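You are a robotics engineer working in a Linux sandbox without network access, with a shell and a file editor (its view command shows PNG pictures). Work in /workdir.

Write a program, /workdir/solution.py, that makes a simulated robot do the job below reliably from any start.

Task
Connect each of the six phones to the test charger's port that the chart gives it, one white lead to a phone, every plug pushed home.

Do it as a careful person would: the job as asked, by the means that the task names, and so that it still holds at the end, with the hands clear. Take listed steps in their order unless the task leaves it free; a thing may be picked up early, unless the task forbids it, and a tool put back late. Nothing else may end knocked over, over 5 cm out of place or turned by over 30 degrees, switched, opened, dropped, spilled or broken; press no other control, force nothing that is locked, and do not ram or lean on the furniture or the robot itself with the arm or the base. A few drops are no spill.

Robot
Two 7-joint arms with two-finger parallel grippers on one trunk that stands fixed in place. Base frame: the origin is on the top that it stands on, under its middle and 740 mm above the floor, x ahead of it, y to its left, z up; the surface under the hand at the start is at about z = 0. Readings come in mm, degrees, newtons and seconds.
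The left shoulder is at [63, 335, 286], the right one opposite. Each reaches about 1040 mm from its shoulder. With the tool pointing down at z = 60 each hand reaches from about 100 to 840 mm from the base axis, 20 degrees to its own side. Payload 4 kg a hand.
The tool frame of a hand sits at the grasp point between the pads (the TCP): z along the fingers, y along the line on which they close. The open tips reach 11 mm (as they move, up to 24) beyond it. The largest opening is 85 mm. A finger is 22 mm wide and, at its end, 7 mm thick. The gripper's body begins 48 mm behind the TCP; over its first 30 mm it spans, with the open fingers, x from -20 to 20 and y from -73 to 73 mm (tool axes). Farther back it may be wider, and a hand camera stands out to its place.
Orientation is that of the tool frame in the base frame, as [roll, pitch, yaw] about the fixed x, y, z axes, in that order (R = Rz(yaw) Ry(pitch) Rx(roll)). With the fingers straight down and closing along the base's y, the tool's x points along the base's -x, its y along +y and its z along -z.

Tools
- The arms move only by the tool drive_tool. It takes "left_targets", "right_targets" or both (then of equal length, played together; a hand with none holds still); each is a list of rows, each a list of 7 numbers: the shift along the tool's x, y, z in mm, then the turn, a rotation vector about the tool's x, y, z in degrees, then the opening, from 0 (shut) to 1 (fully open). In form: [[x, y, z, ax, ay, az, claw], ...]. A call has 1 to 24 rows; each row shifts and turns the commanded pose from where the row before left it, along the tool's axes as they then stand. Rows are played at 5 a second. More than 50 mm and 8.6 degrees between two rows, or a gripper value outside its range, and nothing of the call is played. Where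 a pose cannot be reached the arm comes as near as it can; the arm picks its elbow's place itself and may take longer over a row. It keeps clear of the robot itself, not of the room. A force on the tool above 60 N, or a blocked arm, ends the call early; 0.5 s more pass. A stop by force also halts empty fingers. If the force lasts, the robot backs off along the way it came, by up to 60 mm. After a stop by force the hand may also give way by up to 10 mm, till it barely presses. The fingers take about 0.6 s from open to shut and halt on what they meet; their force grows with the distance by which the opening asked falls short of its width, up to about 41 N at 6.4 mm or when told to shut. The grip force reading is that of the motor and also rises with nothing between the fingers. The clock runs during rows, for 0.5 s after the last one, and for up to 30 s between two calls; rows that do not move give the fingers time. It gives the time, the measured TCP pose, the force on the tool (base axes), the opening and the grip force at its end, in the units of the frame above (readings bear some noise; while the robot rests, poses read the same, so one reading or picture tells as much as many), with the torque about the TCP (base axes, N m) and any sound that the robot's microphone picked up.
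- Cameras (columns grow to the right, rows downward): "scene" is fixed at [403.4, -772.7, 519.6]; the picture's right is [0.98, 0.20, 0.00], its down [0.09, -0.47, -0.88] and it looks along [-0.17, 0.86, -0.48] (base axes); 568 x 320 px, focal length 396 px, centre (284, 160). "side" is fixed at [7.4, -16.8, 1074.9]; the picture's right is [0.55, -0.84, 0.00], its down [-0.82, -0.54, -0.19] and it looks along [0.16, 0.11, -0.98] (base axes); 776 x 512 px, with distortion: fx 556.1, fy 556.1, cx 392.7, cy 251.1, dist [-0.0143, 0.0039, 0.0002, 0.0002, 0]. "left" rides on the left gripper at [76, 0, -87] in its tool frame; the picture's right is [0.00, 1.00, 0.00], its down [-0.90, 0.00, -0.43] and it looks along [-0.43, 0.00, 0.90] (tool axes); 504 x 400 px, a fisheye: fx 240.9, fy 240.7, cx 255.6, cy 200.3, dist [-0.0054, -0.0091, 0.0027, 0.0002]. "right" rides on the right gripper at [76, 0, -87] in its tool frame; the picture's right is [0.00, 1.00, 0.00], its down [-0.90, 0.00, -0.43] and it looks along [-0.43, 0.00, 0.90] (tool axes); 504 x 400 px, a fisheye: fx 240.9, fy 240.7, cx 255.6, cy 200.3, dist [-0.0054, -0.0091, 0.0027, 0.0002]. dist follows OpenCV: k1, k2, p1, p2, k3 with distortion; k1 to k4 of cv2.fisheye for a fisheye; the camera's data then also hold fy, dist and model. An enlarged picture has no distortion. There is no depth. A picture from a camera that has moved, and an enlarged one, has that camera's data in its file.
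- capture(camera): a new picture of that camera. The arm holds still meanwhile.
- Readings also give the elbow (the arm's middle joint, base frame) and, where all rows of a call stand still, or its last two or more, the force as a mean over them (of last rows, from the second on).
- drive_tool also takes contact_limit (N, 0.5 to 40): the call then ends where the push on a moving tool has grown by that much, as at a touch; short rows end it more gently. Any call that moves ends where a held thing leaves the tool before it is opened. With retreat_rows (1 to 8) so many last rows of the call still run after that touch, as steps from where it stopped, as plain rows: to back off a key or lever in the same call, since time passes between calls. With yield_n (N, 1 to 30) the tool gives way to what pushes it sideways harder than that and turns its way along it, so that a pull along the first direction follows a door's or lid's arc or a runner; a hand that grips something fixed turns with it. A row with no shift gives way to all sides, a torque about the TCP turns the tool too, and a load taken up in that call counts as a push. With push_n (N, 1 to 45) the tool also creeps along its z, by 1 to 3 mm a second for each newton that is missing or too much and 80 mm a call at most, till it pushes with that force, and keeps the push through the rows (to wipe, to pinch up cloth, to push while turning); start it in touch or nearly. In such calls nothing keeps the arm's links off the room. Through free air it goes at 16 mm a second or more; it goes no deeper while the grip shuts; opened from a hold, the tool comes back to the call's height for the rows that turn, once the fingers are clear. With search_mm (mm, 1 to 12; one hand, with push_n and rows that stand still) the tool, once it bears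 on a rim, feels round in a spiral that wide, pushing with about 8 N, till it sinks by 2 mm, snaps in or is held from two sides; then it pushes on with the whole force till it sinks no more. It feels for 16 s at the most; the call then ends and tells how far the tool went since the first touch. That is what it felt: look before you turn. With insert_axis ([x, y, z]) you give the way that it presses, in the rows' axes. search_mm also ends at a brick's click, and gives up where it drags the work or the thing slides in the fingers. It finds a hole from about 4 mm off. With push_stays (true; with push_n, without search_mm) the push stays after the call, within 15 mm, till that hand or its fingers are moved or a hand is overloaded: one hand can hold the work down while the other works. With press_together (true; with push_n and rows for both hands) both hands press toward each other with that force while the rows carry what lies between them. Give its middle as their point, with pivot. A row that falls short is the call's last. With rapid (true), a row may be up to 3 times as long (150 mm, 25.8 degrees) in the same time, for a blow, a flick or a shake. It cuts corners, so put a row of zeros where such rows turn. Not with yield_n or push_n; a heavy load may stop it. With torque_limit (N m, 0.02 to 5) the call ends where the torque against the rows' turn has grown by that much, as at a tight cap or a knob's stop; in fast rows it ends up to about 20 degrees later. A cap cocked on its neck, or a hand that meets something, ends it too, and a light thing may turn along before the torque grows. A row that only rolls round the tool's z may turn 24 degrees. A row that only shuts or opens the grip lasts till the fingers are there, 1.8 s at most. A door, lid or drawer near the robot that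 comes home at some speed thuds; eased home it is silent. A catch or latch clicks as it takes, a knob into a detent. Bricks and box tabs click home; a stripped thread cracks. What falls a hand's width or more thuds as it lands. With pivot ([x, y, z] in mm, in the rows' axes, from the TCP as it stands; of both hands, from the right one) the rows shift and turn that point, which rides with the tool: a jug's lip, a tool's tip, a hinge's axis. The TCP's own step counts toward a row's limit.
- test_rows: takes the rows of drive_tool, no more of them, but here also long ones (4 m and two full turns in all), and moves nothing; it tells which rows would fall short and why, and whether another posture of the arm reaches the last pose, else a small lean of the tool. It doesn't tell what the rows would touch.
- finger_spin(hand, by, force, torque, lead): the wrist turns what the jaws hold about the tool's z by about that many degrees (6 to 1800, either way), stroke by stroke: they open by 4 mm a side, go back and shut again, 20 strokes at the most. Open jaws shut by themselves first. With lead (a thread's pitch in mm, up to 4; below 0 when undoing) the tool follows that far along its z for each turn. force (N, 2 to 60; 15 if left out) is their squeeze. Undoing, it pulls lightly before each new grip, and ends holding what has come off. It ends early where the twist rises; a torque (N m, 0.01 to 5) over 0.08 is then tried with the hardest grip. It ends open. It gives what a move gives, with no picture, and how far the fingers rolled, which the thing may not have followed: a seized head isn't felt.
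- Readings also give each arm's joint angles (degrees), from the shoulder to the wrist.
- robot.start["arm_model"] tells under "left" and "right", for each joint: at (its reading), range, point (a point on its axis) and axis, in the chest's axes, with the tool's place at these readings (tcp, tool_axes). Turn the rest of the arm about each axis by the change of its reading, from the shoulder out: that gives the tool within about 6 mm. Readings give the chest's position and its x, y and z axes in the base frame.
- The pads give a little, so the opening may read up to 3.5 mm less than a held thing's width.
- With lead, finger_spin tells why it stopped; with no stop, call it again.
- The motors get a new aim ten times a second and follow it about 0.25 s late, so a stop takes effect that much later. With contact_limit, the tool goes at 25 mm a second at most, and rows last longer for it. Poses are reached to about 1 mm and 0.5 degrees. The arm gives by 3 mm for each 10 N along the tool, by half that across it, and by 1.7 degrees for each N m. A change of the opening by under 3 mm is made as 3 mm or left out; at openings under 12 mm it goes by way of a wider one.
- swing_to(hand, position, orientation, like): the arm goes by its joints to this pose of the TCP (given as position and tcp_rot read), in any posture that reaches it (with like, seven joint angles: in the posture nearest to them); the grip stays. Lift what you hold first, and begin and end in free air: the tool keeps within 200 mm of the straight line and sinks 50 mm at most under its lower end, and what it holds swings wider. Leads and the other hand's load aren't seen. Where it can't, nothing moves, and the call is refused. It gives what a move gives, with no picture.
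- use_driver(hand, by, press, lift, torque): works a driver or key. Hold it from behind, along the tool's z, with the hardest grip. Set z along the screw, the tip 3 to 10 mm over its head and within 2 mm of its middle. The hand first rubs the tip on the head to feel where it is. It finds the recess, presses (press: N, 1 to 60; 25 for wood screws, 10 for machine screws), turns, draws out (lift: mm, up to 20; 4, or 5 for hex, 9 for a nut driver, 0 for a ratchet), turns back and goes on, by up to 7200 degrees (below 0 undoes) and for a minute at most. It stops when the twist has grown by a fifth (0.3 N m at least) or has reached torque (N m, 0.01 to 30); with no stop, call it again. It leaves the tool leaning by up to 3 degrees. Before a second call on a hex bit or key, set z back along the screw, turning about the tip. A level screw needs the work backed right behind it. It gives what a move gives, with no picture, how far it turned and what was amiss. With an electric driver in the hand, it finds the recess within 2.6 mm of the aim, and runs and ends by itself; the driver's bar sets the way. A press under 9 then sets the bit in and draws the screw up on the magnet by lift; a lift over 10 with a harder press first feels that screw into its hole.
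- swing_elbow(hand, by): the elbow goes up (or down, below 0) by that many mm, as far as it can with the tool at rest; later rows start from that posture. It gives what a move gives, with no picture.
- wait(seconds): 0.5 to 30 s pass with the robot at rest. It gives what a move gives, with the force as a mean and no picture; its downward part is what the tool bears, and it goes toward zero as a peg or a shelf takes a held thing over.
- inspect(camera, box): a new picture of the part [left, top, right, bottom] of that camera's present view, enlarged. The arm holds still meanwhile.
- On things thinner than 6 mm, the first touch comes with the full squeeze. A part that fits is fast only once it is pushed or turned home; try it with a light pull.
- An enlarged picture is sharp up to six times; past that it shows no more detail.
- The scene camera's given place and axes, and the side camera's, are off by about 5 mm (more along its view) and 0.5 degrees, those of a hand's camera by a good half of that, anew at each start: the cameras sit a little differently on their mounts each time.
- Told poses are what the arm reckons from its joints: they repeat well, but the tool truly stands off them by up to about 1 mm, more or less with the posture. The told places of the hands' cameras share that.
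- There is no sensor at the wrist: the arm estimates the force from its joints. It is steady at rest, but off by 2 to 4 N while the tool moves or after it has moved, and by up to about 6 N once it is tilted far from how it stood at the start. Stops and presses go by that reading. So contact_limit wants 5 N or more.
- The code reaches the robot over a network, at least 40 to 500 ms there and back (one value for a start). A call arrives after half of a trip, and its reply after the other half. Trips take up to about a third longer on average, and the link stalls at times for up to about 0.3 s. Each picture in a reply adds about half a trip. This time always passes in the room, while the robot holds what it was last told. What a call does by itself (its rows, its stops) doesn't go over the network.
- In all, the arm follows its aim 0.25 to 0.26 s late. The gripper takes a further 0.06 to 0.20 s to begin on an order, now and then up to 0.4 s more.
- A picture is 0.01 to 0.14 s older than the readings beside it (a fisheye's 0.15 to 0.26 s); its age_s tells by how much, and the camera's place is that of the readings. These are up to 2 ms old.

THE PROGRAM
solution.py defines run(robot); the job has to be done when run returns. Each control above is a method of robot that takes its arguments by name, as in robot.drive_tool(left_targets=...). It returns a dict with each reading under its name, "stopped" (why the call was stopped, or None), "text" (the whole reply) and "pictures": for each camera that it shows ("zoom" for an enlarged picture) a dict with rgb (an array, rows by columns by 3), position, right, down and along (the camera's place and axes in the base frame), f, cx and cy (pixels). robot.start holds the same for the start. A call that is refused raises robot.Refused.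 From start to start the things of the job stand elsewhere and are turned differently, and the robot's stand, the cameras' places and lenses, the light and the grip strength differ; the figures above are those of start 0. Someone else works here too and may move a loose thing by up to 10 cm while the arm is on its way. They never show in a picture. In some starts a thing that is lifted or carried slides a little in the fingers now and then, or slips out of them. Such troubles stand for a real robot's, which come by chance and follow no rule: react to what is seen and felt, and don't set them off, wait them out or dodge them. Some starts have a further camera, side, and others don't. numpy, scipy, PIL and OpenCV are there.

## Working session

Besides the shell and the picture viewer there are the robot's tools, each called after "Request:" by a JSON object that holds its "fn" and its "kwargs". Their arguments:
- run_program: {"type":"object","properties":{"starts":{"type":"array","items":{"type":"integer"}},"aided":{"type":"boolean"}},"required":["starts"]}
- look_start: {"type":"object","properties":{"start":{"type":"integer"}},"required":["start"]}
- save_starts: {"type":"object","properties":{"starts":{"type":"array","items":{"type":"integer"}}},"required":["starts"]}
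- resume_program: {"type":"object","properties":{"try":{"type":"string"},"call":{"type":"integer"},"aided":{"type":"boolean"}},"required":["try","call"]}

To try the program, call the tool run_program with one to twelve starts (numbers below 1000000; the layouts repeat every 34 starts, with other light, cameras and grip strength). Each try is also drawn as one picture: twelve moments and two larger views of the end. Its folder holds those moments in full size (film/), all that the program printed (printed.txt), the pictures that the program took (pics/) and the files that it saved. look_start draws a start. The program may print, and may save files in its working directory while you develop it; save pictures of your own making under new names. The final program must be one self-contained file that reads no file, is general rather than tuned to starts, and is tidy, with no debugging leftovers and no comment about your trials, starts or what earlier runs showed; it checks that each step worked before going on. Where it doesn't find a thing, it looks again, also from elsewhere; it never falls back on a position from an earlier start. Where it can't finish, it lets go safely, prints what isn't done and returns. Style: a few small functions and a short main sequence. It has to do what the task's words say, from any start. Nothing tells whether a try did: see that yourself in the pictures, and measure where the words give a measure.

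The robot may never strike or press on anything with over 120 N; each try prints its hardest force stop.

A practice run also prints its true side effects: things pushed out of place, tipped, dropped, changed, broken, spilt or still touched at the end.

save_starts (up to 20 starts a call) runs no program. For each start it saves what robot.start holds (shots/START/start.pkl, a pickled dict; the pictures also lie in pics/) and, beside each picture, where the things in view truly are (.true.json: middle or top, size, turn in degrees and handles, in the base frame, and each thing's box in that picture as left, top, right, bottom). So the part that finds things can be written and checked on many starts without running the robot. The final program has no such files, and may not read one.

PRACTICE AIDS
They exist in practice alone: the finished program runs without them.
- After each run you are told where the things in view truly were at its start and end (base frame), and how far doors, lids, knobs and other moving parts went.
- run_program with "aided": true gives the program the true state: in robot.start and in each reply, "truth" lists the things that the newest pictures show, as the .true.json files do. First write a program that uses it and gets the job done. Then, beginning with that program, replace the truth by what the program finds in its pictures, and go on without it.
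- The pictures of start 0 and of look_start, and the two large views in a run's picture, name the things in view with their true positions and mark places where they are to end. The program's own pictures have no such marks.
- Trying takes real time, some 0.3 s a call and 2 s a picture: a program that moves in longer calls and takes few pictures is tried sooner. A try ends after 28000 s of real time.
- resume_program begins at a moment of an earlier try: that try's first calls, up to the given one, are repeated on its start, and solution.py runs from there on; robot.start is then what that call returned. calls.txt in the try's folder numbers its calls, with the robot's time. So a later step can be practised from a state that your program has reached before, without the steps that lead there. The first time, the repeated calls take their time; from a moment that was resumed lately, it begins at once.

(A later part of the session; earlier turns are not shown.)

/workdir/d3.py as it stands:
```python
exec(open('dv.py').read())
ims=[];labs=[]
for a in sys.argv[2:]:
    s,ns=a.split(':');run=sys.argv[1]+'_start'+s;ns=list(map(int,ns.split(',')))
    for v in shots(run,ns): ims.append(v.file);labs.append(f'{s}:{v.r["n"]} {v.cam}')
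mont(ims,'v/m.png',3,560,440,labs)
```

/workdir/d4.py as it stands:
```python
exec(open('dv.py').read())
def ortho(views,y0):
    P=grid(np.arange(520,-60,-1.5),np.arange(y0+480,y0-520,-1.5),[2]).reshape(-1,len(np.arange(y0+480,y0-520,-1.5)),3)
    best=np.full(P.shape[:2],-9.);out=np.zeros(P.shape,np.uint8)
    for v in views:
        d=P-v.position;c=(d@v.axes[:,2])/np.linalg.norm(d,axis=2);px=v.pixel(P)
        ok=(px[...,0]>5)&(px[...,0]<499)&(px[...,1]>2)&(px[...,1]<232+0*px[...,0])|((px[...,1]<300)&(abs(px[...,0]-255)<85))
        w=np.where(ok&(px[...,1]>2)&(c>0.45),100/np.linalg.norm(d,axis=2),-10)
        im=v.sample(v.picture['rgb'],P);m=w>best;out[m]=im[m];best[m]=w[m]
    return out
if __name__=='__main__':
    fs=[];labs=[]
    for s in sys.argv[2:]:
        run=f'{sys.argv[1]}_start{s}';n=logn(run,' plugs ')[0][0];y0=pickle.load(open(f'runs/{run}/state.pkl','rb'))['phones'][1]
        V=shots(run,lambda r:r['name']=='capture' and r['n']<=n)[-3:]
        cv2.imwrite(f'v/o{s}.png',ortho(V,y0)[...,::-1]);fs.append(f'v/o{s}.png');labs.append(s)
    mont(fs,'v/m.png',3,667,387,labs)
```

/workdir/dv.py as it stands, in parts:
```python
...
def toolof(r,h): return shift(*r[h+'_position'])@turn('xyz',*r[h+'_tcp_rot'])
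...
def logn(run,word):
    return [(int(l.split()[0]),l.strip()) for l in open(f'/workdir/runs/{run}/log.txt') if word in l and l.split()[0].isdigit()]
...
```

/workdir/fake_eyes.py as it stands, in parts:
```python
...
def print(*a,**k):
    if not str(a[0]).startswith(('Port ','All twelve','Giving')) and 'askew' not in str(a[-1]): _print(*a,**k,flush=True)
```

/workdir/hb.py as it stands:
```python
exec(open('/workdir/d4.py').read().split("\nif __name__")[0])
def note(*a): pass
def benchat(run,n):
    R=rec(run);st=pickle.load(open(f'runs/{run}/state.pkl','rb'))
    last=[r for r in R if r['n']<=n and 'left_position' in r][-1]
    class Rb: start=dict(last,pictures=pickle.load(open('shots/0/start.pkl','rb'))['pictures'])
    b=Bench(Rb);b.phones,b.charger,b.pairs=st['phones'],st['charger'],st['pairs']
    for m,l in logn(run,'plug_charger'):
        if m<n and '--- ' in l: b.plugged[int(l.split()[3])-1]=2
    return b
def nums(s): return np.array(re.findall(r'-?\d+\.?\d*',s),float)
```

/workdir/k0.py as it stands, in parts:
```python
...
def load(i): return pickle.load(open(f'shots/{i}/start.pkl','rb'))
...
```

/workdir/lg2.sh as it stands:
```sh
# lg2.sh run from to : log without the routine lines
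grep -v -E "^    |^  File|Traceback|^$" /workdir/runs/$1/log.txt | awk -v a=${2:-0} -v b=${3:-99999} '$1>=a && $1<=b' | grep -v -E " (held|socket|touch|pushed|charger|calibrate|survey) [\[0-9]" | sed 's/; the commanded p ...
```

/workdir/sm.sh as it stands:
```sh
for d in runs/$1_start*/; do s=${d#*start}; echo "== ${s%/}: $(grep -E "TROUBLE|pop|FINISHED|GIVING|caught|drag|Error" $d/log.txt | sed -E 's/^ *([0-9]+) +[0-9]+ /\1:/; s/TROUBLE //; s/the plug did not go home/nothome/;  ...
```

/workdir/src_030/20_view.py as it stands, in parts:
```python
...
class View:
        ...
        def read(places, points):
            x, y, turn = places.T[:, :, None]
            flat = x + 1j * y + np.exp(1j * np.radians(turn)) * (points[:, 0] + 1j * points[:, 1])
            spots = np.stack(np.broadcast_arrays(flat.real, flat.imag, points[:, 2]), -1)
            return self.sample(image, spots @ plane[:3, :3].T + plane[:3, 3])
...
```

Request:
{"fn": "run_program", "kwargs": {"starts": [70,71,73,74,75,79,81,84,87,90,92,93]}}

```text
start 70: the program ran to its end; ended at 1385 s after 600 calls; force stops 0; side effects: none; picture: runs/030_start70/film.png
truly, at the start (base frame, mm): white charging lead middle [63.0, 153.0, 2.0]; charging lead plug middle [89.0, 46.0, 4.0], turned 25.0 degrees; charging lead plug middle [127.0, 64.0, 4.0], turned 25.0 degrees; white charging lead middle [266.0, 251.0, 2.0]; charging lead plug middle [223.0, 147.0, 4.0], turned -12.0 degrees; charging lead plug middle [264.0, 143.0, 4.0], turned -9.0 degrees; white charging lead middle [331.0, 276.0, 2.0]; charging lead plug middle [309.0, 171.0, 4.0], turned 1.0 degrees; charging lead plug middle [350.0, 167.0, 4.0], turned 5.0 degrees; white charging lead middle [167.0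, -179.0, 3.0]; charging lead plug middle [92.0, -98.0, 4.0], turned 32.0 degrees; charging lead plug middle [128.0, -75.0, 4.0], turned 31.0 degrees; white charging lead middle [213.0, -222.0, 3.0]; charging lead plug middle [188.0, -115.0, 4.0], turned 3.0 degrees; charging lead plug middle [230.0, -113.0, 4.0], turned 3.0 degrees; white charging lead middle [418.0, -300.0, 2.0]
truly, at the end (base frame, mm): white charging lead middle [424.0, 34.0, 133.0]; charging lead plug middle [354.0, -4.0, 51.0], turned -88.0 degrees; charging lead plug middle [467.0, -45.0, 159.0], turned 89.0 degrees; white charging lead middle [426.0, 87.0, 164.0]; charging lead plug middle [467.0, 195.0, 159.0], turned 93.0 degrees; charging lead plug middle [354.0, 38.0, 51.0], turned -91.0 degrees; white charging lead middle [407.0, 156.0, 121.0]; charging lead plug middle [354.0, 81.0, 51.0], turned -89.0 degrees; charging lead plug middle [467.0, 115.0, 160.0], turned 88.0 degrees; white charging lead middle [424.0, -107.0, 136.0]; charging lead plug middle [355.0, -88.0, 51.0], turned -91.0 degrees; charging lead plug middle [467.0, -205.0, 159.0], turned 89.0 degrees; white charging lead middle [415.0, -183.0, 133.0]; charging lead plug middle [355.0, -130.0, 51.0], turned 89.0 degrees; charging lead plug middle [469.0, -125.0, 159.0], turned -87.0 degrees; white charging lead middle [390.0, 47.0, 122.0]

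start 71: the program ran to its end; ended at 1552 s after 637 calls; force stops 0; side effects: none; picture: runs/030_start71/film.png
truly, at the start (base frame, mm): white charging lead middle [101.0, 597.0, 2.0]; charging lead plug middle [131.0, 491.0, 4.0], turned 27.0 degrees; charging lead plug middle [169.0, 510.0, 4.0], turned 27.0 degrees; white charging lead middle [246.0, 672.0, 2.0]; charging lead plug middle [189.0, 578.0, 4.0], turned -21.0 degrees; charging lead plug middle [228.0, 563.0, 4.0], turned -21.0 degrees; white charging lead middle [344.0, 715.0, 2.0]; charging lead plug middle [386.0, 613.0, 4.0], turned 33.0 degrees; charging lead plug middle [421.0, 636.0, 4.0], turned 33.0 degrees; white charging lead middle [76.0, 140.0, 2.0]; charging lead plug middle [126.0, 239.0, 4.0], turned -38.0 degrees; charging lead plug middle [159.0, 213.0, 4.0], turned -38.0 degrees; white charging lead middle [251.0, 88.0, 2.0]; charging lead plug middle [268.0, 197.0, 4.0], turned -20.0 degrees; charging lead plug middle [307.0, 183.0, 4.0], turned -20.0 degrees; white charging lead middle [393.0, 84.0, 2.0]
truly, at the end (base frame, mm): white charging lead middle [413.0, 466.0, 116.0]; charging lead plug middle [375.0, 380.0, 51.0], turned -78.0 degrees; charging lead plug middle [467.0, 435.0, 159.0], turned 89.0 degrees; white charging lead middle [391.0, 575.0, 116.0]; charging lead plug middle [359.0, 463.0, 51.0], turned -79.0 degrees; charging lead plug middle [466.0, 595.0, 159.0], turned 92.0 degrees; white charging lead middle [417.0, 568.0, 119.0]; charging lead plug middle [351.0, 503.0, 51.0], turned -79.0 degrees; charging lead plug middle [467.0, 516.0, 159.0], turned 88.0 degrees; white charging lead middle [407.0, 233.0, 109.0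]; charging lead plug middle [384.0, 338.0, 51.0], turned 101.0 degrees; charging lead plug middle [467.0, 195.0, 159.0], turned -88.0 degrees; white charging lead middle [436.0, 349.0, 135.0]; charging lead plug middle [467.0, 275.0, 159.0], turned -93.0 degrees; charging lead plug middle [392.0, 297.0, 51.0], turned 101.0 degrees; white charging lead middle [424.0, 442.0, 134.0]

start 73: the program ran to its end; ended at 1431 s after 628 calls; force stops 0; side effects: none; picture: runs/030_start73/film.png
truly, at the start (base frame, mm): white charging lead middle [226.0, 240.0, 3.0]; charging lead plug middle [210.0, 144.0, 4.0], turned -19.0 degrees; charging lead plug middle [250.0, 130.0, 4.0], turned -19.0 degrees; white charging lead middle [172.0, 313.0, 2.0]; charging lead plug middle [168.0, 203.0, 4.0], turned 9.0 degrees; charging lead plug middle [210.0, 210.0, 4.0], turned 9.0 degrees; white charging lead middle [275.0, 326.0, 2.0]; charging lead plug middle [287.0, 216.0, 4.0], turned 18.0 degrees; charging lead plug middle [327.0, 229.0, 4.0], turned 18.0 degrees; white charging lead middle [44.0, -187.0, 2.0]; charging lead plug middle [83.0, -84.0, 4.0], turned -31.0 degrees; charging lead plug middle [119.0, -106.0, 4.0], turned -31.0 degrees; white charging lead middle [224.0, -204.0, 2.0]; charging lead plug middle [198.0, -97.0, 4.0], turned 3.0 degrees; charging lead plug middle [240.0, -95.0, 4.0], turned 3.0 degrees; white charging lead middle [394.0, -271.0, 2.0]
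truly, at the end (base frame, mm): white charging lead middle [394.0, 172.0, 109.0]; charging lead plug middle [417.0, 244.0, 160.0], turned 92.0 degrees; charging lead plug middle [341.0, 102.0, 51.0], turned -96.0 degrees; white charging lead middle [401.0, 101.0, 127.0]; charging lead plug middle [417.0, 165.0, 159.0], turned 93.0 degrees; charging lead plug middle [345.0, 144.0, 51.0], turned -96.0 degrees; white charging lead middle [398.0, -1.0, 151.0]; charging lead plug middle [417.0, 85.0, 159.0], turned 93.0 degrees; charging lead plug middle [333.0, 19.0, 51.0], turned -96.0 degrees; white charging lead middle [391.0, -61.0, 117.0]; charging lead plug middle [417.0, -155.0, 159.0], turned -91.0 degrees; charging lead plug middle [328.0, -23.0, 52.0], turned 84.0 degrees; white charging lead middle [356.0, -18.0, 116.0]; charging lead plug middle [419.0, -75.0, 159.0], turned -92.0 degrees; charging lead plug middle [324.0, -65.0, 51.0], turned 84.0 degrees; white charging lead middle [386.0, 61.0, 103.0]

start 74: the program ran to its end; ended at 1282 s after 572 calls; force stops 0; side effects: none; picture: runs/030_start74/film.png
truly, at the start (base frame, mm): white charging lead middle [105.0, 197.0, 2.0]; charging lead plug middle [135.0, 91.0, 4.0], turned 27.0 degrees; charging lead plug middle [172.0, 110.0, 4.0], turned 27.0 degrees; white charging lead middle [250.0, 272.0, 2.0]; charging lead plug middle [209.0, 170.0, 4.0], turned -11.0 degrees; charging lead plug middle [251.0, 162.0, 4.0], turned -11.0 degrees; white charging lead middle [339.0, 347.0, 2.0]; charging lead plug middle [365.0, 240.0, 4.0], turned 25.0 degrees; charging lead plug middle [403.0, 257.0, 4.0], turned 25.0 degrees; white charging lead middle [208.0, -231.0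, 2.0]; charging lead plug middle [156.0, -134.0, 4.0], turned 17.0 degrees; charging lead plug middle [197.0, -121.0, 4.0], turned 17.0 degrees; white charging lead middle [296.0, -250.0, 2.0]; charging lead plug middle [286.0, -140.0, 4.0], turned -5.0 degrees; charging lead plug middle [327.0, -144.0, 4.0], turned -5.0 degrees; white charging lead middle [387.0, -248.0, 2.0]
truly, at the end (base frame, mm): white charging lead middle [387.0, 100.0, 112.0]; charging lead plug middle [369.0, 27.0, 51.0], turned -82.0 degrees; charging lead plug middle [467.0, 85.0, 159.0], turned 88.0 degrees; white charging lead middle [427.0, 142.0, 166.0]; charging lead plug middle [467.0, 245.0, 159.0], turned 93.0 degrees; charging lead plug middle [358.0, 110.0, 51.0], turned -83.0 degrees; white charging lead middle [425.0, 108.0, 114.0]; charging lead plug middle [467.0, 165.0, 159.0], turned 93.0 degrees; charging lead plug middle [352.0, 152.0, 51.0], turned -83.0 degrees; white charging lead middle [403.0, -118.0, 110.0]; charging lead plug middle [375.0, -15.0, 51.0], turned 98.0 degrees; charging lead plug middle [467.0, -155.0, 159.0], turned -90.0 degrees; white charging lead middle [430.0, -3.0, 135.0]; charging lead plug middle [467.0, -75.0, 159.0], turned -93.0 degrees; charging lead plug middle [380.0, -56.0, 51.0], turned 98.0 degrees; white charging lead middle [424.0, 88.0, 125.0]

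start 75: the program ran to its end; ended at 1763 s after 762 calls; force stops 0; side effects: none; picture: runs/030_start75/film.png
truly, at the start (base frame, mm): white charging lead middle [184.0, 178.0, 2.0]; charging lead plug middle [116.0, 91.0, 4.0], turned -27.0 degrees; charging lead plug middle [154.0, 72.0, 4.0], turned -27.0 degrees; white charging lead middle [285.0, 164.0, 4.0]; charging lead plug middle [226.0, 69.0, 4.0], turned 11.0 degrees; charging lead plug middle [267.0, 77.0, 4.0], turned 11.0 degrees; white charging lead middle [337.0, 237.0, 2.0]; charging lead plug middle [253.0, 165.0, 4.0], turned -38.0 degrees; charging lead plug middle [286.0, 139.0, 4.0], turned -39.0 degrees; white charging lead middle [224.0, -227.0, 2.0]; charging lead plug middle [191.0, -122.0, 4.0], turned 7.0 degrees; charging lead plug middle [233.0, -117.0, 4.0], turned 7.0 degrees; white charging lead middle [319.0, -232.0, 2.0]; charging lead plug middle [283.0, -128.0, 4.0], turned 8.0 degrees; charging lead plug middle [324.0, -122.0, 4.0], turned 8.0 degrees; white charging lead middle [405.0, -316.0, 2.0]
truly, at the end (base frame, mm): white charging lead middle [397.0, 159.0, 115.0]; charging lead plug middle [387.0, 48.0, 51.0], turned -85.0 degrees; charging lead plug middle [467.0, 195.0, 159.0], turned 90.0 degrees; white charging lead middle [400.0, 57.0, 102.0]; charging lead plug middle [467.0, 35.0, 159.0], turned 90.0 degrees; charging lead plug middle [408.0, -50.0, 43.0], turned 156.0 degrees; white charging lead middle [424.0, 161.0, 120.0]; charging lead plug middle [385.0, 90.0, 51.0], turned -85.0 degrees; charging lead plug middle [467.0, 115.0, 159.0], turned 87.0 degrees; white charging lead middle [419.0, -113.0, 119.0];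 charging lead plug middle [467.0, -205.0, 159.0], turned -93.0 degrees; charging lead plug middle [393.0, -78.0, 51.0], turned 93.0 degrees; white charging lead middle [440.0, -62.0, 125.0]; charging lead plug middle [467.0, -125.0, 159.0], turned -93.0 degrees; charging lead plug middle [395.0, -120.0, 51.0], turned 93.0 degrees; white charging lead middle [434.0, 33.0, 120.0]

start 79: the program ran to its end; ended at 1998 s after 755 calls; force stops 0; side effects: none; picture: runs/030_start79/film.png
truly, at the start (base frame, mm): white charging lead middle [123.0, 542.0, 2.0]; charging lead plug middle [118.0, 432.0, 4.0], turned 8.0 degrees; charging lead plug middle [159.0, 439.0, 4.0], turned 8.0 degrees; white charging lead middle [221.0, 515.0, 2.0]; charging lead plug middle [201.0, 407.0, 4.0], turned 0.0 degrees; charging lead plug middle [243.0, 407.0, 4.0], turned 0.0 degrees; white charging lead middle [427.0, 613.0, 2.0]; charging lead plug middle [372.0, 518.0, 4.0], turned -19.0 degrees; charging lead plug middle [411.0, 504.0, 4.0], turned -19.0 degrees; white charging lead middle [284.0, -54.0, 3.0]; charging lead plug middle [261.0, 47.0, 4.0], turned 0.0 degrees; charging lead plug middle [303.0, 46.0, 4.0], turned 0.0 degrees; white charging lead middle [222.0, 29.0, 2.0]; charging lead plug middle [190.0, 135.0, 4.0], turned 6.0 degrees; charging lead plug middle [232.0, 139.0, 4.0], turned 6.0 degrees; white charging lead middle [389.0, -44.0, 2.0]
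truly, at the end (base frame, mm): white charging lead middle [411.0, 364.0, 114.0]; charging lead plug middle [354.0, 288.0, 51.0], turned -91.0 degrees; charging lead plug middle [467.0, 335.0, 159.0], turned 87.0 degrees; white charging lead middle [427.0, 202.0, 134.0]; charging lead plug middle [354.0, 246.0, 51.0], turned -92.0 degrees; charging lead plug middle [467.0, 95.0, 159.0], turned 87.0 degrees; white charging lead middle [416.0, 360.0, 122.0]; charging lead plug middle [467.0, 415.0, 159.0], turned 93.0 degrees; charging lead plug middle [357.0, 414.0, 51.0], turned -92.0 degrees; white charging lead middle [413.0, 240.0, 111.0]; charging lead plug middle [355.0, 330.0, 51.0], turned 88.0 degrees; charging lead plug middle [469.0, 255.0, 159.0], turned -89.0 degrees; white charging lead middle [409.0, 135.0, 121.0]; charging lead plug middle [353.0, 204.0, 51.0], turned 87.0 degrees; charging lead plug middle [467.0, 175.0, 159.0], turned -87.0 degrees; white charging lead middle [396.0, 480.0, 109.0]

start 81: the program ran to its end; ended at 1541 s after 643 calls; force stops 1, the hardest at 60 N; side effects: none; picture: runs/030_start81/film.png
truly, at the start (base frame, mm): white charging lead middle [222.0, 432.0, 2.0]; charging lead plug middle [187.0, 327.0, 4.0], turned -7.0 degrees; charging lead plug middle [229.0, 322.0, 4.0], turned -7.0 degrees; white charging lead middle [360.0, 512.0, 3.0]; charging lead plug middle [287.0, 429.0, 4.0], turned -30.0 degrees; charging lead plug middle [323.0, 409.0, 4.0], turned -29.0 degrees; white charging lead middle [419.0, 540.0, 3.0]; charging lead plug middle [381.0, 438.0, 4.0], turned -11.0 degrees; charging lead plug middle [414.0, 430.0, 4.0], turned -12.0 degrees; white charging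 lead middle [140.0, -121.0, 2.0]; charging lead plug middle [188.0, -22.0, 4.0], turned -37.0 degrees; charging lead plug middle [222.0, -47.0, 4.0], turned -37.0 degrees; white charging lead middle [265.0, -7.0, 3.0]; charging lead plug middle [201.0, 84.0, 4.0], turned 24.0 degrees; charging lead plug middle [240.0, 100.0, 4.0], turned 24.0 degrees; white charging lead middle [308.0, -107.0, 2.0]
truly, at the end (base frame, mm): white charging lead middle [395.0, 357.0, 113.0]; charging lead plug middle [380.0, 242.0, 51.0], turned -84.0 degrees; charging lead plug middle [467.0, 395.0, 159.0], turned 90.0 degrees; white charging lead middle [411.0, 195.0, 180.0]; charging lead plug middle [467.0, 235.0, 159.0], turned 91.0 degrees; charging lead plug middle [390.0, 159.0, 51.0], turned -82.0 degrees; white charging lead middle [430.0, 245.0, 135.0]; charging lead plug middle [467.0, 315.0, 159.0], turned 93.0 degrees; charging lead plug middle [375.0, 285.0, 51.0], turned -84.0 degrees; white charging lead middle [414.0, 135.0, 136.0]; charging lead plug middle [467.0, 75.0, 159.0], turned -93.0 degrees; charging lead plug middle [398.0, 75.0, 51.0], turned 96.0 degrees; white charging lead middle [408.0, 24.0, 113.0]; charging lead plug middle [467.0, -5.0, 159.0], turned 91.0 degrees; charging lead plug middle [394.0, 117.0, 51.0], turned -84.0 degrees; white charging lead middle [413.0, 118.0, 105.0]

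start 84: the program ran to its end; ended at 1391 s after 564 calls; force stops 0; side effects: none; picture: runs/030_start84/film.png
truly, at the start (base frame, mm): white charging lead middle [175.0, 221.0, 2.0]; charging lead plug middle [99.0, 143.0, 4.0], turned -33.0 degrees; charging lead plug middle [134.0, 120.0, 4.0], turned -33.0 degrees; white charging lead middle [292.0, 381.0, 2.0]; charging lead plug middle [269.0, 274.0, 4.0], turned -1.0 degrees; charging lead plug middle [311.0, 273.0, 4.0], turned -1.0 degrees; white charging lead middle [437.0, 367.0, 2.0]; charging lead plug middle [387.0, 275.0, 4.0], turned -29.0 degrees; charging lead plug middle [424.0, 255.0, 4.0], turned -28.0 degrees; white charging lead middle [147.0, -234.0, 2.0]; charging lead plug middle [120.0, -127.0, 4.0], turned 3.0 degrees; charging lead plug middle [162.0, -125.0, 4.0], turned 3.0 degrees; white charging lead middle [329.0, -169.0, 5.0]; charging lead plug middle [251.0, -94.0, 4.0], turned 36.0 degrees; charging lead plug middle [285.0, -70.0, 4.0], turned 36.0 degrees; white charging lead middle [329.0, -242.0, 2.0]
truly, at the end (base frame, mm): white charging lead middle [405.0, 109.0, 98.0]; charging lead plug middle [389.0, 40.0, 51.0], turned -85.0 degrees; charging lead plug middle [467.0, 85.0, 159.0], turned 91.0 degrees; white charging lead middle [448.0, 148.0, 156.0]; charging lead plug middle [467.0, 245.0, 159.0], turned 93.0 degrees; charging lead plug middle [380.0, 124.0, 51.0], turned -85.0 degrees; white charging lead middle [431.0, 120.0, 123.0]; charging lead plug middle [467.0, 165.0, 159.0], turned 93.0 degrees; charging lead plug middle [375.0, 166.0, 51.0], turned -85.0 degrees; white charging lead middle [435.0, -7.0, 107.0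]; charging lead plug middle [467.0, -75.0, 159.0], turned -91.0 degrees; charging lead plug middle [398.0, -44.0, 51.0], turned 96.0 degrees; white charging lead middle [407.0, -112.0, 111.0]; charging lead plug middle [467.0, -155.0, 159.0], turned 90.0 degrees; charging lead plug middle [394.0, -1.0, 51.0], turned -85.0 degrees; white charging lead middle [434.0, 67.0, 106.0]

start 87: the program ran to its end; ended at 1433 s after 616 calls; force stops 0; side effects: none; picture: runs/030_start87/film.png
truly, at the start (base frame, mm): white charging lead middle [241.0, 167.0, 3.0]; charging lead plug middle [276.0, 61.0, 4.0], turned 30.0 degrees; charging lead plug middle [312.0, 84.0, 4.0], turned 27.0 degrees; white charging lead middle [262.0, 209.0, 4.0]; charging lead plug middle [180.0, 138.0, 4.0], turned -37.0 degrees; charging lead plug middle [211.0, 109.0, 4.0], turned -38.0 degrees; white charging lead middle [301.0, 272.0, 3.0]; charging lead plug middle [308.0, 161.0, 4.0], turned 12.0 degrees; charging lead plug middle [344.0, 173.0, 4.0], turned 14.0 degrees; white charging lead middle [227.0, -264.0, 3.0]; charging lead plug middle [171.0, -165.0, 4.0], turned 23.0 degrees; charging lead plug middle [211.0, -160.0, 4.0], turned 26.0 degrees; white charging lead middle [230.0, -191.0, 14.0]; charging lead plug middle [213.0, -85.0, 7.0], turned -145.0 degrees; charging lead plug middle [255.0, -86.0, 7.0], turned 124.0 degrees; white charging lead middle [436.0, -316.0, 2.0]
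truly, at the end (base frame, mm): white charging lead middle [405.0, 53.0, 110.0]; charging lead plug middle [390.0, -29.0, 51.0], turned -89.0 degrees; charging lead plug middle [467.0, 35.0, 159.0], turned 89.0 degrees; white charging lead middle [403.0, 165.0, 113.0]; charging lead plug middle [389.0, 56.0, 51.0], turned -87.0 degrees; charging lead plug middle [467.0, 195.0, 159.0], turned 90.0 degrees; white charging lead middle [428.0, 166.0, 123.0]; charging lead plug middle [388.0, 97.0, 51.0], turned -88.0 degrees; charging lead plug middle [467.0, 115.0, 159.0], turned 87.0 degrees; white charging lead middle [435.0, -164.0, 97.0]; charging lead plug middle [392.0, -113.0, 51.0], turned 89.0 degrees; charging lead plug middle [467.0, -125.0, 159.0], turned -88.0 degrees; white charging lead middle [441.0, 29.0, 107.0]; charging lead plug middle [389.0, 13.0, 51.0], turned -90.0 degrees; charging lead plug middle [467.0, -44.0, 159.0], turned -90.0 degrees; white charging lead middle [419.0, -171.0, 94.0]

start 90: the program ran to its end; ended at 1291 s after 573 calls; force stops 0; side effects: none; picture: runs/030_start90/film.png
truly, at the start (base frame, mm): white charging lead middle [122.0, 441.0, 2.0]; charging lead plug middle [147.0, 333.0, 4.0], turned 24.0 degrees; charging lead plug middle [185.0, 351.0, 4.0], turned 24.0 degrees; white charging lead middle [198.0, 422.0, 2.0]; charging lead plug middle [237.0, 319.0, 4.0], turned 32.0 degrees; charging lead plug middle [273.0, 341.0, 4.0], turned 32.0 degrees; white charging lead middle [356.0, 488.0, 2.0]; charging lead plug middle [369.0, 379.0, 4.0], turned 18.0 degrees; charging lead plug middle [409.0, 391.0, 4.0], turned 18.0 degrees; white charging lead middle [231.0, -91.0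, 2.0]; charging lead plug middle [196.0, 13.0, 4.0], turned 8.0 degrees; charging lead plug middle [238.0, 19.0, 4.0], turned 8.0 degrees; white charging lead middle [263.0, -4.0, 2.0]; charging lead plug middle [211.0, 94.0, 4.0], turned -19.0 degrees; charging lead plug middle [250.0, 80.0, 4.0], turned -19.0 degrees; white charging lead middle [356.0, -112.0, 2.0]
truly, at the end (base frame, mm): white charging lead middle [371.0, 352.0, 128.0]; charging lead plug middle [354.0, 241.0, 51.0], turned -77.0 degrees; charging lead plug middle [467.0, 395.0, 159.0], turned 90.0 degrees; white charging lead middle [438.0, 146.0, 148.0]; charging lead plug middle [467.0, 235.0, 159.0], turned 93.0 degrees; charging lead plug middle [370.0, 158.0, 51.0], turned -81.0 degrees; white charging lead middle [374.0, 295.0, 178.0]; charging lead plug middle [467.0, 315.0, 159.0], turned 92.0 degrees; charging lead plug middle [347.0, 282.0, 51.0], turned -82.0 degrees; white charging lead middle [401.0, 20.0, 114.0]; charging lead plug middle [378.0, 117.0, 52.0], turned 101.0 degrees; charging lead plug middle [467.0, -5.0, 159.0], turned -89.0 degrees; white charging lead middle [396.0, 117.0, 114.0]; charging lead plug middle [467.0, 75.0, 159.0], turned -92.0 degrees; charging lead plug middle [386.0, 75.0, 52.0], turned 100.0 degrees; white charging lead middle [426.0, 235.0, 142.0]

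start 92: the program ran to its end; ended at 1306 s after 594 calls; force stops 0; side effects: none; picture: runs/030_start92/film.png
truly, at the start (base frame, mm): white charging lead middle [221.0, 266.0, 2.0]; charging lead plug middle [194.0, 159.0, 4.0], turned -3.0 degrees; charging lead plug middle [236.0, 157.0, 4.0], turned -3.0 degrees; white charging lead middle [156.0, 150.0, 2.0]; charging lead plug middle [194.0, 47.0, 4.0], turned 31.0 degrees; charging lead plug middle [230.0, 69.0, 4.0], turned 31.0 degrees; white charging lead middle [358.0, 310.0, 2.0]; charging lead plug middle [362.0, 200.0, 4.0], turned 13.0 degrees; charging lead plug middle [403.0, 210.0, 4.0], turned 13.0 degrees; white charging lead middle [164.0, -177.0, 2.0]; charging lead plug middle [135.0, -71.0, 4.0], turned 4.0 degrees; charging lead plug middle [177.0, -68.0, 4.0], turned 4.0 degrees; white charging lead middle [340.0, -331.0, 2.0]; charging lead plug middle [275.0, -242.0, 4.0], turned 25.0 degrees; charging lead plug middle [313.0, -224.0, 4.0], turned 25.0 degrees; white charging lead middle [422.0, -284.0, 4.0]
truly, at the end (base frame, mm): white charging lead middle [383.0, 53.0, 112.0]; charging lead plug middle [347.0, -22.0, 51.0], turned -93.0 degrees; charging lead plug middle [466.0, 35.0, 159.0], turned 88.0 degrees; white charging lead middle [423.0, 95.0, 166.0]; charging lead plug middle [467.0, 195.0, 159.0], turned 93.0 degrees; charging lead plug middle [353.0, 64.0, 51.0], turned -94.0 degrees; white charging lead middle [424.0, 54.0, 123.0]; charging lead plug middle [467.0, 115.0, 159.0], turned 93.0 degrees; charging lead plug middle [355.0, 104.0, 51.0], turned -95.0 degrees; white charging lead middle [421.0, -98.0, 146.0]; charging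 lead plug middle [467.0, -205.0, 159.0], turned -92.0 degrees; charging lead plug middle [345.0, -64.0, 51.0], turned 87.0 degrees; white charging lead middle [409.0, -167.0, 122.0]; charging lead plug middle [342.0, -106.0, 51.0], turned 87.0 degrees; charging lead plug middle [467.0, -125.0, 159.0], turned -87.0 degrees; white charging lead middle [422.0, 34.0, 117.0]

start 93: the program ran to its end; ended at 1611 s after 603 calls; force stops 0; side effects: none; picture: runs/030_start93/film.png
truly, at the start (base frame, mm): white charging lead middle [81.0, 610.0, 2.0]; charging lead plug middle [92.0, 501.0, 4.0], turned 17.0 degrees; charging lead plug middle [132.0, 513.0, 4.0], turned 17.0 degrees; white charging lead middle [287.0, 578.0, 2.0]; charging lead plug middle [226.0, 487.0, 4.0], turned -23.0 degrees; charging lead plug middle [264.0, 470.0, 4.0], turned -23.0 degrees; white charging lead middle [321.0, 704.0, 3.0]; charging lead plug middle [301.0, 597.0, 4.0], turned 0.0 degrees; charging lead plug middle [343.0, 596.0, 4.0], turned 0.0 degrees; white charging lead middle [222.0, 55.0, 3.0]; charging lead plug middle [201.0, 161.0, 4.0], turned -6.0 degrees; charging lead plug middle [243.0, 157.0, 4.0], turned -6.0 degrees; white charging lead middle [208.0, 173.0, 2.0]; charging lead plug middle [181.0, 280.0, 4.0], turned 3.0 degrees; charging lead plug middle [223.0, 282.0, 4.0], turned 3.0 degrees; white charging lead middle [338.0, 82.0, 2.0]
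truly, at the end (base frame, mm): white charging lead middle [403.0, 460.0, 107.0]; charging lead plug middle [364.0, 382.0, 51.0], turned -104.0 degrees; charging lead plug middle [467.0, 435.0, 159.0], turned 90.0 degrees; white charging lead middle [415.0, 571.0, 106.0]; charging lead plug middle [386.0, 464.0, 51.0], turned -103.0 degrees; white charging lead middle [438.0, 569.0, 121.0]; charging lead plug middle [397.0, 504.0, 51.0], turned -102.0 degrees; charging lead plug middle [467.0, 516.0, 159.0], turned 88.0 degrees; white charging lead middle [422.0, 338.0, 113.0]; charging lead plug middle [467.0, 275.0, 159.0], turned -92.0 degrees; charging lead plug middle [343.0, 300.0, 52.0], turned 75.0 degrees; white charging lead middle [430.0, 278.0, 109.0]; charging lead plug middle [466.0, 195.0, 159.0], turned -91.0 degrees; charging lead plug middle [353.0, 342.0, 51.0], turned 75.0 degrees; white charging lead middle [436.0, 429.0, 114.0]; charging lead plug middle [467.0, 355.0, 159.0], turned -92.0 degrees
```

```bash
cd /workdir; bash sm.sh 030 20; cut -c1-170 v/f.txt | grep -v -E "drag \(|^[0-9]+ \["
```

```text
== 70: 504:drag|599:FIN (2 2 2 2 2 2) 0|
== 71: 184:2 plug_phone nothome|249:drag|548:5 take_lead the fingers did not get the plug|637:FIN (2 2 2 2 2 2) 0|
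== 73: 206:drag|228:drag|379:3 plug_phone nothome|396:3 plug_phone nothome|628:FIN (2 2 2 2 2 2) 0|
== 74: 524:5 plug_phone nothome|571:FIN (2 2 2 2 2 2) 0|
== 75: 245:4 plug_phone nothome|364:3 plug_phone askew|503:6 plug_phone nothome|508:6 plug_phone askew|564:6 plug_phone nothome|689:  ! drive_tool None heard: pop|702:5 plug_charger nothome|708:5 plug_charger askew|718:5 pass_back the right hand did not get the plug|760:FIN (2 2 2 2 2 2) 1|
== 79: 128:drag|147:drag|169:2 take_lead the fingers did not get the plug|190:drag|320:drag|531:drag|563:6 take_lead the fingers did not get the plug|748:FIN (2 2 2 2 2 2) 0|
== 81: 226:4 take_lead the fingers did not get the plug|352:3 take_lead it no longer lies there|552:5 take_lead the fingers did not get the plug|643:FIN (2 2 2 2 2 2) 0|
== 84: 564:FIN (2 2 2 2 2 2) 0|
== 87: 495:drag|516:drag|615:FIN (2 2 2 2 2 2) 0|
== 90: 256:4 plug_phone nothome|573:FIN (2 2 2 2 2 2) 0|
== 92: 323:3 plug_phone askew|593:FIN (2 2 2 2 2 2) 0|
== 93: 233:drag|603:FIN (2 2 2 2 2 2) 0|
  0 take_lead/pick r rows room 1 (box10 ball21 at2) arm 294  [ 99. -54.  24.] [ 50.  40. -45. 137.  68.  30. 100.]
  0 take_lead/pick r rows room 1 (box10 ball21 at0) arm 295  [ 99. -54.  24.] [ 50.  40. -45. 137.  68.  30. 100.]
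  1 plug_charger/plug_in/withdraw l rows room 177 (box8 ball21 at0) arm 310 LIMIT [393. 216. 290.] [ -5.   9. -29. 101.   4.  71. 166.]
  10 take_lead/pick l rows room 2 (box10 ball22 at2) arm 237  [130. -10.  24.] [  39.   51.  -59.  124. -113.  -47.   -9.]
  10 take_lead/pick l rows room 2 (box10 ball22 at0) arm 237  [130. -10.  24.] [  39.   51.  -59.  124. -113.  -47.   -9.]
  11 take_lead/looks l swing room 10 (box1 ball13 at0) arm 575  [122. 515. 228.] [-14.  13.  71. 121. -11.  75.  -5.]
  12 survey l swing room 15 (box1 ball6 at0) arm 269  [520. 335. 520.] [ -7. -10.  -6.  93.  -2.  52.   2.]
```

```bash
cd /workdir && grep -v -E "^    |^$" runs/030_start75/log.txt | awk '$1>=660 && $1<=722' | cut -c1-130; cat > h3.py <<'EOF'
exec(open('hb.py').read())
run,a,b=sys.argv[1],int(sys.argv[2]),int(sys.argv[3])
for r in rec(run):
    if a<=r['n']<=b:
        if 'left_position' not in r: print(r['n'],r['name'],r['args'].get('camera'));continue
        h=r['args'].get('hand') or ('left' if 'left_targets' in r['args'] else 'right')
        T=toolof(r,h)
        print(r['n'],r['name'][:5],h[0],T[:3,3].round(),'x',T[:3,0].round(1),'z',T[:3,2].round(1),'F',r[h+'_contact_force'],r[h+'_opening'],'STOP' if r['stopped'] else '',r['text'].partition('heard:')[2][:20])
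EOF
python3 h3.py 030_start75 680 700; grep -n "hardest" runs/030_start81/log.txt | head -2; python3 - <<'EOF'
import pickle
for r in pickle.load(open('/workdir/runs/030_start81/rec.pkl','rb')):
    if r['stopped'] and 'passed' in r['stopped']: print(r['n'],r['stopped'][:100],{k:v for k,v in r['args'].items() if 'targets' not in k})
EOF
```

```text
662  1597 touch [0.33 -0.25 -6.0]
663  1598 pushed 14 [0.35 -0.15 -5.2]
664  1600 pushed 20 [-0.43 0.15 -4.3]
665  1602   ! drive_tool  heard: snap
665  1602 pushed 26 [0.66 0.05 0.08]
669  1612 --- 5 pass_second_plug
673  1622 held by right [7.5] [-3.6 0.19 -0.08 -1.22 -2.6 90.0] 0.70
676  1628 closed left [13.3]
678  1631 --- 5 plug_charger
680  1633 charger [382.4 -19.0 2.6] 1.26
682  1635 socket [386.4 -76.3 38.5] 0.14
682  1635 held 23.37 1.59 -0.26 0.92
688  1647 held 25.21 0.39 0.41 0.94
689  1648   ! drive_tool None heard: pop
691  1650 close [2.5 -1.13 0.00] 0.67
694  1653 touch [-0.17 0.30 -2.5]
695  1655 pushed 14 [0.03 0.21 -2.6]
696  1656 pushed 20 [-0.16 0.10 -2.5]
697  1658 pushed 26 [-1.5 -0.16 -1.8]
698  1660 pushed 32 [-2.1 0.02 -1.28]
699  1661 pushed 38 [-3.3 -0.03 -0.27]
701  1663 pushed 5 [3.5 -1.04 0.08]
702  1664 TROUBLE 5 plug_charger the plug did not go home
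703  1666 --- 5 plug_charger
705  1667 charger [382.7 -17.6 2.6] 1.26
707  1669 socket [390.9 -77.2 38.5] 1.99
707  1669 held 25.21 -1.21 19.00 0.84
708  1670 TROUBLE 5 plug_charger the plug sits askew in the fingers
709  1672 --- 5 pass_back
714  1677 held by left [12.7] [-2.4 -0.39 0.93 0.63 -0.01 0.00] 0.55
716  1681 closed right [2.9]
718  1684 TROUBLE 5 pass_back the right hand did not get the plug
719  1686 --- 5 pass_back
680 capture left
681 drive l [392. -80. 107.] x [-1. -0. -0.] z [ 0.  0. -1.] F [-0.4, -1.8, 5.7] 12.7  
682 inspect left
683 drive l [381. -81. 107.] x [-1. -0. -0.] z [ 0. -0. -1.] F [-0.7, -1.7, 2.4] 12.7 STOP 
684 drive l [380. -82. 120.] x [-1. -0. -0.] z [ 0. -0. -1.] F [0.6, -1.3, -0.4] 12.7  
685 drive l [399. -94.  85.] x [-1. -0.  0.] z [-0.  0. -1.] F [1.8, -1.5, -0.5] 12.7  
686 drive l [399. -93. 100.] x [-1. -0.  0.] z [-0. -0. -1.] F [1.2, -0.7, -1.4] 12.7  
687 drive l [394. -94.  88.] x [-1. -0.  0.] z [-0. -0. -1.] F [0.7, -1.1, -0.7] 12.7  
688 drive l [395. -95.  83.] x [-1. -0.  0.] z [-0. -0. -1.] F [-1.5, -1.5, -2.0] 12.7 STOP 
689 drive l [392. -68.  93.] x [-1. -0. -0.] z [ 0. -0. -1.] F [-0.2, 0.1, 10.1] 12.7   pop
690 drive l [395. -77.  77.] x [-1. -0. -0.] z [ 0.  0. -1.] F [-0.6, 0.5, 2.5] 12.7  
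691 inspect left
692 drive l [389. -78.  84.] x [-1. -0. -0.] z [ 0. -0. -1.] F [0.6, -1.3, -1.8] 12.7  
693 drive l [389. -78.  85.] x [-1. -0. -0.] z [ 0.  0. -1.] F [-0.3, -0.1, -1.6] 12.7  
694 drive l [389. -77.  78.] x [-1. -0. -0.] z [ 0. -0. -1.] F [-0.7, -0.5, 1.9] 12.7  
695 drive l [389. -77.  78.] x [-1. -0. -0.] z [ 0. -0. -1.] F [-2.7, 2.6, 15.0] 12.7  
696 drive l [389. -77.  78.] x [-1. -0. -0.] z [ 0.  0. -1.] F [-3.6, 4.0, 20.6] 12.7  
697 drive l [391. -78.  78.] x [-1. -0. -0.] z [ 0.  0. -1.] F [-3.4, 8.5, 25.7] 12.7  
698 drive l [391. -77.  77.] x [-1. -0. -0.] z [ 0.  0. -1.] F [-1.7, 9.3, 31.2] 13.3  
699 drive l [392. -77.  76.] x [-1. -0. -0.] z [ 0. -0. -1.] F [1.1, 9.2, 36.8] 12.7  
700 inspect left
550 stopped in row 4 (right hand): the force on the tool passed its limit at 60 N (the readings are from {'contact_limit': 30}
```

```bash
cd /workdir && python3 d3.py 030 75:680,682,691,705 81:548 ; python3 h3.py 030_start75 668 679;  python3 h3.py 030_start81 546 552; ./lg2.sh 030_start81 540 575 200
```

```text
668 drive l [ 471. -205.  281.] x [1.  0.  0.2] z [ 0.2 -0.3 -0.9] F [0.7, 0.0, -1.7] 33.5  
669 drive l [ 470. -205.  290.] x [1.  0.1 0.3] z [ 0.3 -0.4 -0.9] F [0.6, -0.6, -1.2] 33.5  
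670 swing l [ 381. -272.  354.] x [ 0.2 -0.8  0.5] z [ 0.2 -0.5 -0.8] F [1.1, -0.7, -0.7] 33.5  
671 swing l [ 238. -238.  213.] x [-1. -0.  0.] z [-0. -0. -1.] F [0.3, -1.4, -1.3] 33.5  
672 inspect left
673 inspect right
674 drive l [ 239. -238.  214.] x [-1.  0.  0.] z [-0.  0. -1.] F [-0.8, -0.7, -0.7] 33.5  
675 drive l [ 263. -235.  143.] x [-1. -0.  0.] z [-0.  0. -1.] F [0.3, -1.6, -1.9] 33.5  
676 drive l [ 263. -235.  144.] x [-1. -0.  0.] z [-0.  0. -1.] F [0.5, -4.0, -0.2] 13.3  
677 drive r [ 262. -255.  106.] x [0. 0. 1.] z [-0.  1. -0.] F [-2.0, -4.1, -3.1] 34.5  
678 drive r [ 262. -436.  106.] x [0. 0. 1.] z [ 0.  1. -0.] F [-1.7, -3.7, -4.1] 34.5  
679 drive l [392. -80. 143.] x [-1. -0.  0.] z [-0. -0. -1.] F [-0.5, -1.5, 1.7] 12.7  
546 swing r [265.   7. 404.] x [ 0.8 -0.6  0. ] z [ 0.  0. -1.] F [-1.6, 0.0, 0.3] 34.4  
547 drive r [229. 127.  84.] x [ 0.8 -0.6  0. ] z [ 0.  0. -1.] F [-2.3, -1.0, 0.6] 34.4  
548 capture right
549 drive r [220. 132.  40.] x [ 0.8 -0.6  0. ] z [ 0. -0. -1.] F [-0.5, 0.5, -0.5] 22.3  
550 drive r [220. 133.  26.] x [ 0.8 -0.6 -0. ] z [-0.  0. -1.] F [-1.1, 0.0, -1.1] 22.3 STOP 
551 drive r [220. 133.  26.] x [ 0.8 -0.6 -0. ] z [-0.  0. -1.] F [-0.9, 0.2, -1.5] 34.4  
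552 drive r [266.   8. 405.] x [ 0.8 -0.6 -0. ] z [-0.  0. -1.] F [-0.3, -0.9, -0.5] 34.4  
544 1316 plugs 3 ([241.0 118.0 143.0])
548 1328 pick [240.7 118.5 142.9] ([241.6 118.5 145.6]) 0.78 (0 right 14 0 0 0) [-9.9 6.8 0.00]
550 1330 closed right [22.3] [-1.10 0.00 -1.10]
552 1335 TROUBLE 5 take_lead the fingers did not get the plug
554 1338 --- 5 take_lead
565 1376 plugs 3 ([222.0 100.0 176.0] [239.0 120.0 147.0])
569 1389 pick [221.9 100.2 175.8] ([224.1 100.1 178.7]) 0.88 (0 right 14 0 0 0) [-0.00 0.00 0.00]
572 1393 closed right [12.8] [-0.80 1.20 0.60]
573 1397 --- 5 pass_first_plug
```

View /workdir/v/m.png

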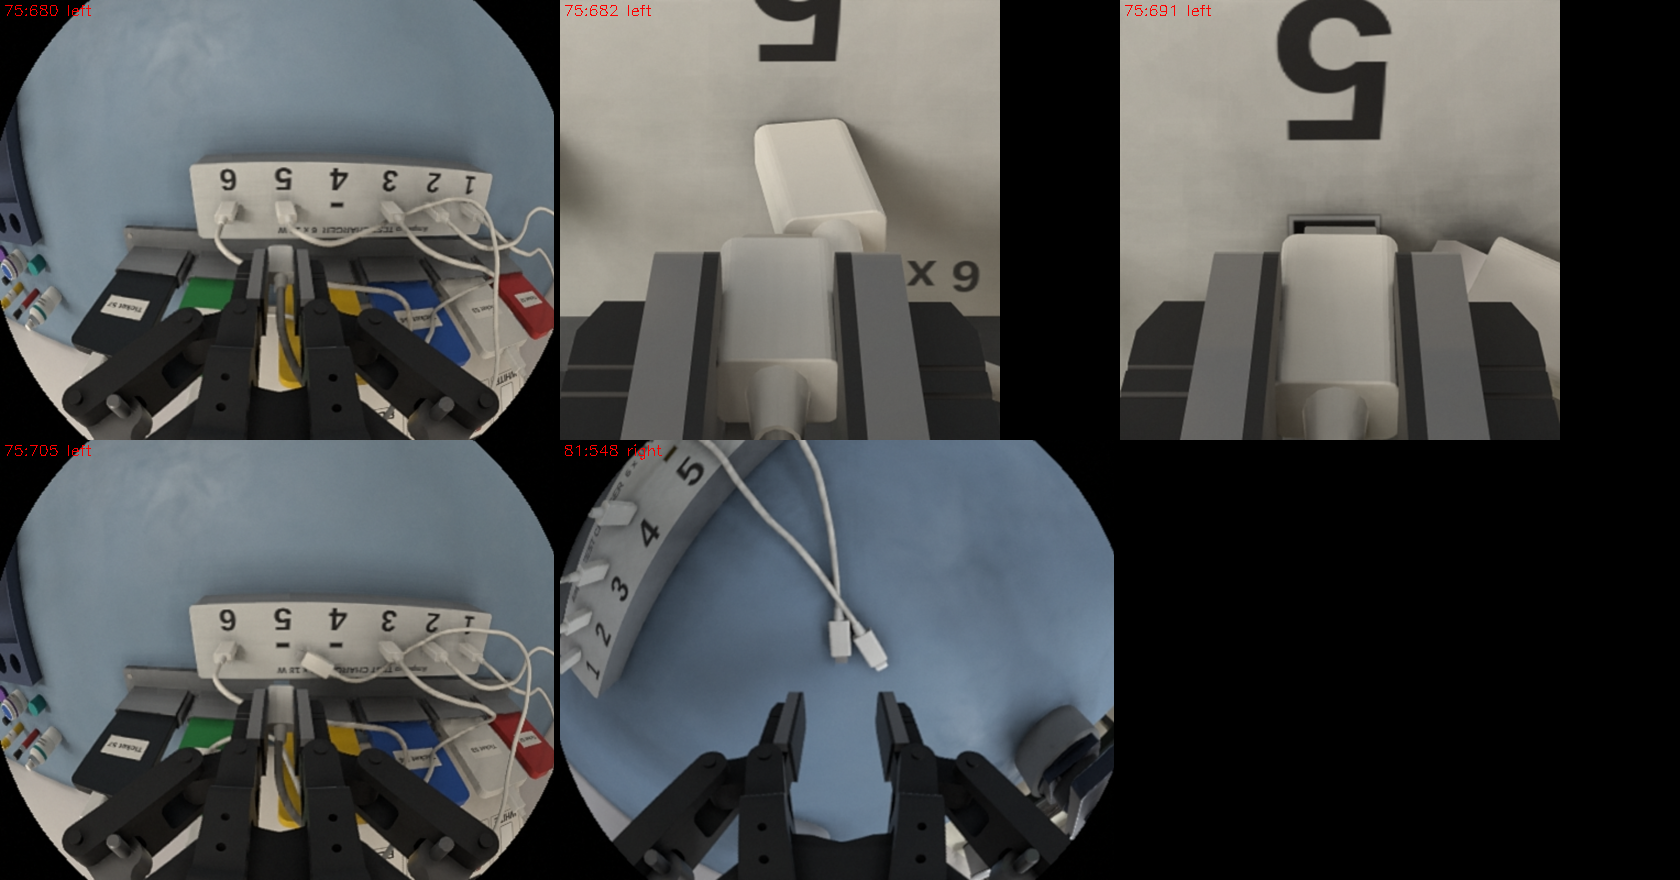

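```bash
cd /workdir && grep -E "survey| charger \[|plug_charger$" runs/030_start75/log.txt | cut -c1-130; cat > h4.py <<'EOF'
exec(open('hb.py').read())
import glob
for f in sorted(glob.glob('runs/0[23][0678]_start*/log.txt')):
    run=f.split('/')[1]
    if run[:3] in('020',): continue
    S=logn(run,'survey [');C=logn(run,' charger [')
    if not S: continue
    c0=nums(S[-1][1].split('survey')[1])[5:8]
    for n,l in C:
        c=nums(l.split('charger')[1])
        if np.linalg.norm(c[:2]-c0[:2])>8 or abs(c[2]-c0[2])>3: print(run,n,c0,c)
EOF
python3 h4.py
```

```text
  5    15 survey [469.4 -6.8 0.00] 1.67 1.02 [387.9 -16.0 2.5] 1.73
  7    18 survey [469.1 -7.4 0.00] 1.64 1.00 [389.9 -15.7 2.7] 1.73
 70   178 --- 1 plug_charger
 72   180 charger [387.6 -14.5 3.3] 1.82
159   404 --- 2 plug_charger
161   406 charger [387.2 -14.1 3.5] 1.66
273   694 --- 4 plug_charger
275   696 charger [390.0 -60.1 3.0] 1.25
424  1056 --- 3 plug_charger
426  1057 charger [388.8 -16.3 2.4] 1.37
590  1411 --- 6 plug_charger
592  1412 charger [389.0 -18.2 1.24] 1.23
678  1631 --- 5 plug_charger
680  1633 charger [382.4 -19.0 2.6] 1.26
703  1666 --- 5 plug_charger
705  1667 charger [382.7 -17.6 2.6] 1.26
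738  1710 --- 5 plug_charger
740  1712 charger [385.0 -17.3 4.2] 1.27
026_start26 571 [386.7  89.3   5.3] [378.6   90.4    5.9    1.26]
027_start10 609 [383.6  73.2  -3.3] [375.1   71.1   -2.6    1.26]
027_start17 622 [314.2   27.4   -1.23] [303.4   23.7   -0.69   1.27]
027_start19 833 [387.6  -8.1   1.4] [390.4  -49.3    4.6    1.22]
027_start25 435 [370.  395.6 -15.4] [369.   408.1  -13.3    1.27]
027_start3 439 [373.5 396.3  10.7] [368.   403.9   12.9    1.62]
028_start42 533 [361.2    1.04  -3.9 ] [354.2    6.5   -3.7    1.22]
028_start49 583 [336.8   7.1   7.4] [330.    11.9    8.     1.39]
028_start52 552 [312.4  48.   -4. ] [304.3  51.9  -3.6   1.1]
030_start71 616 [373.  393.6  11.2] [366.8 403.1  13.3   1.3]
030_start73 515 [336.4  35.   -6.1] [330.9   42.8   -4.1    1.32]
030_start73 607 [336.4  35.   -6.1] [332.2   44.3   -3.8    1.14]
030_start75 275 [389.9 -15.7   2.7] [390.   -60.1    3.     1.25]
030_start75 680 [389.9 -15.7   2.7] [382.4  -19.     2.6    1.26]
030_start79 475 [353.7 304.6  -1.9] [353.   312.7    0.87   1.  ]
030_start79 726 [353.7 304.6  -1.9] [352.2  312.3    1.34   1.04]
030_start84 346 [386.8  57.3   5.4] [383.6   66.5    7.8    1.49]
030_start84 452 [386.8  57.3   5.4] [382.5   64.6    6.7    1.33]
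030_start87 595 [389.5  -12.6   -0.03] [389.2   -4.1    2.1    1.13]
030_start90 467 [364.3 176.1  11.6] [367.4  173.8    8.5    1.48]
030_start93 320 [371.2 398.8 -14.9] [368.9  406.5  -12.8    1.22]
030_start93 582 [371.2 398.8 -14.9] [367.9  407.1  -13.     0.94]
```

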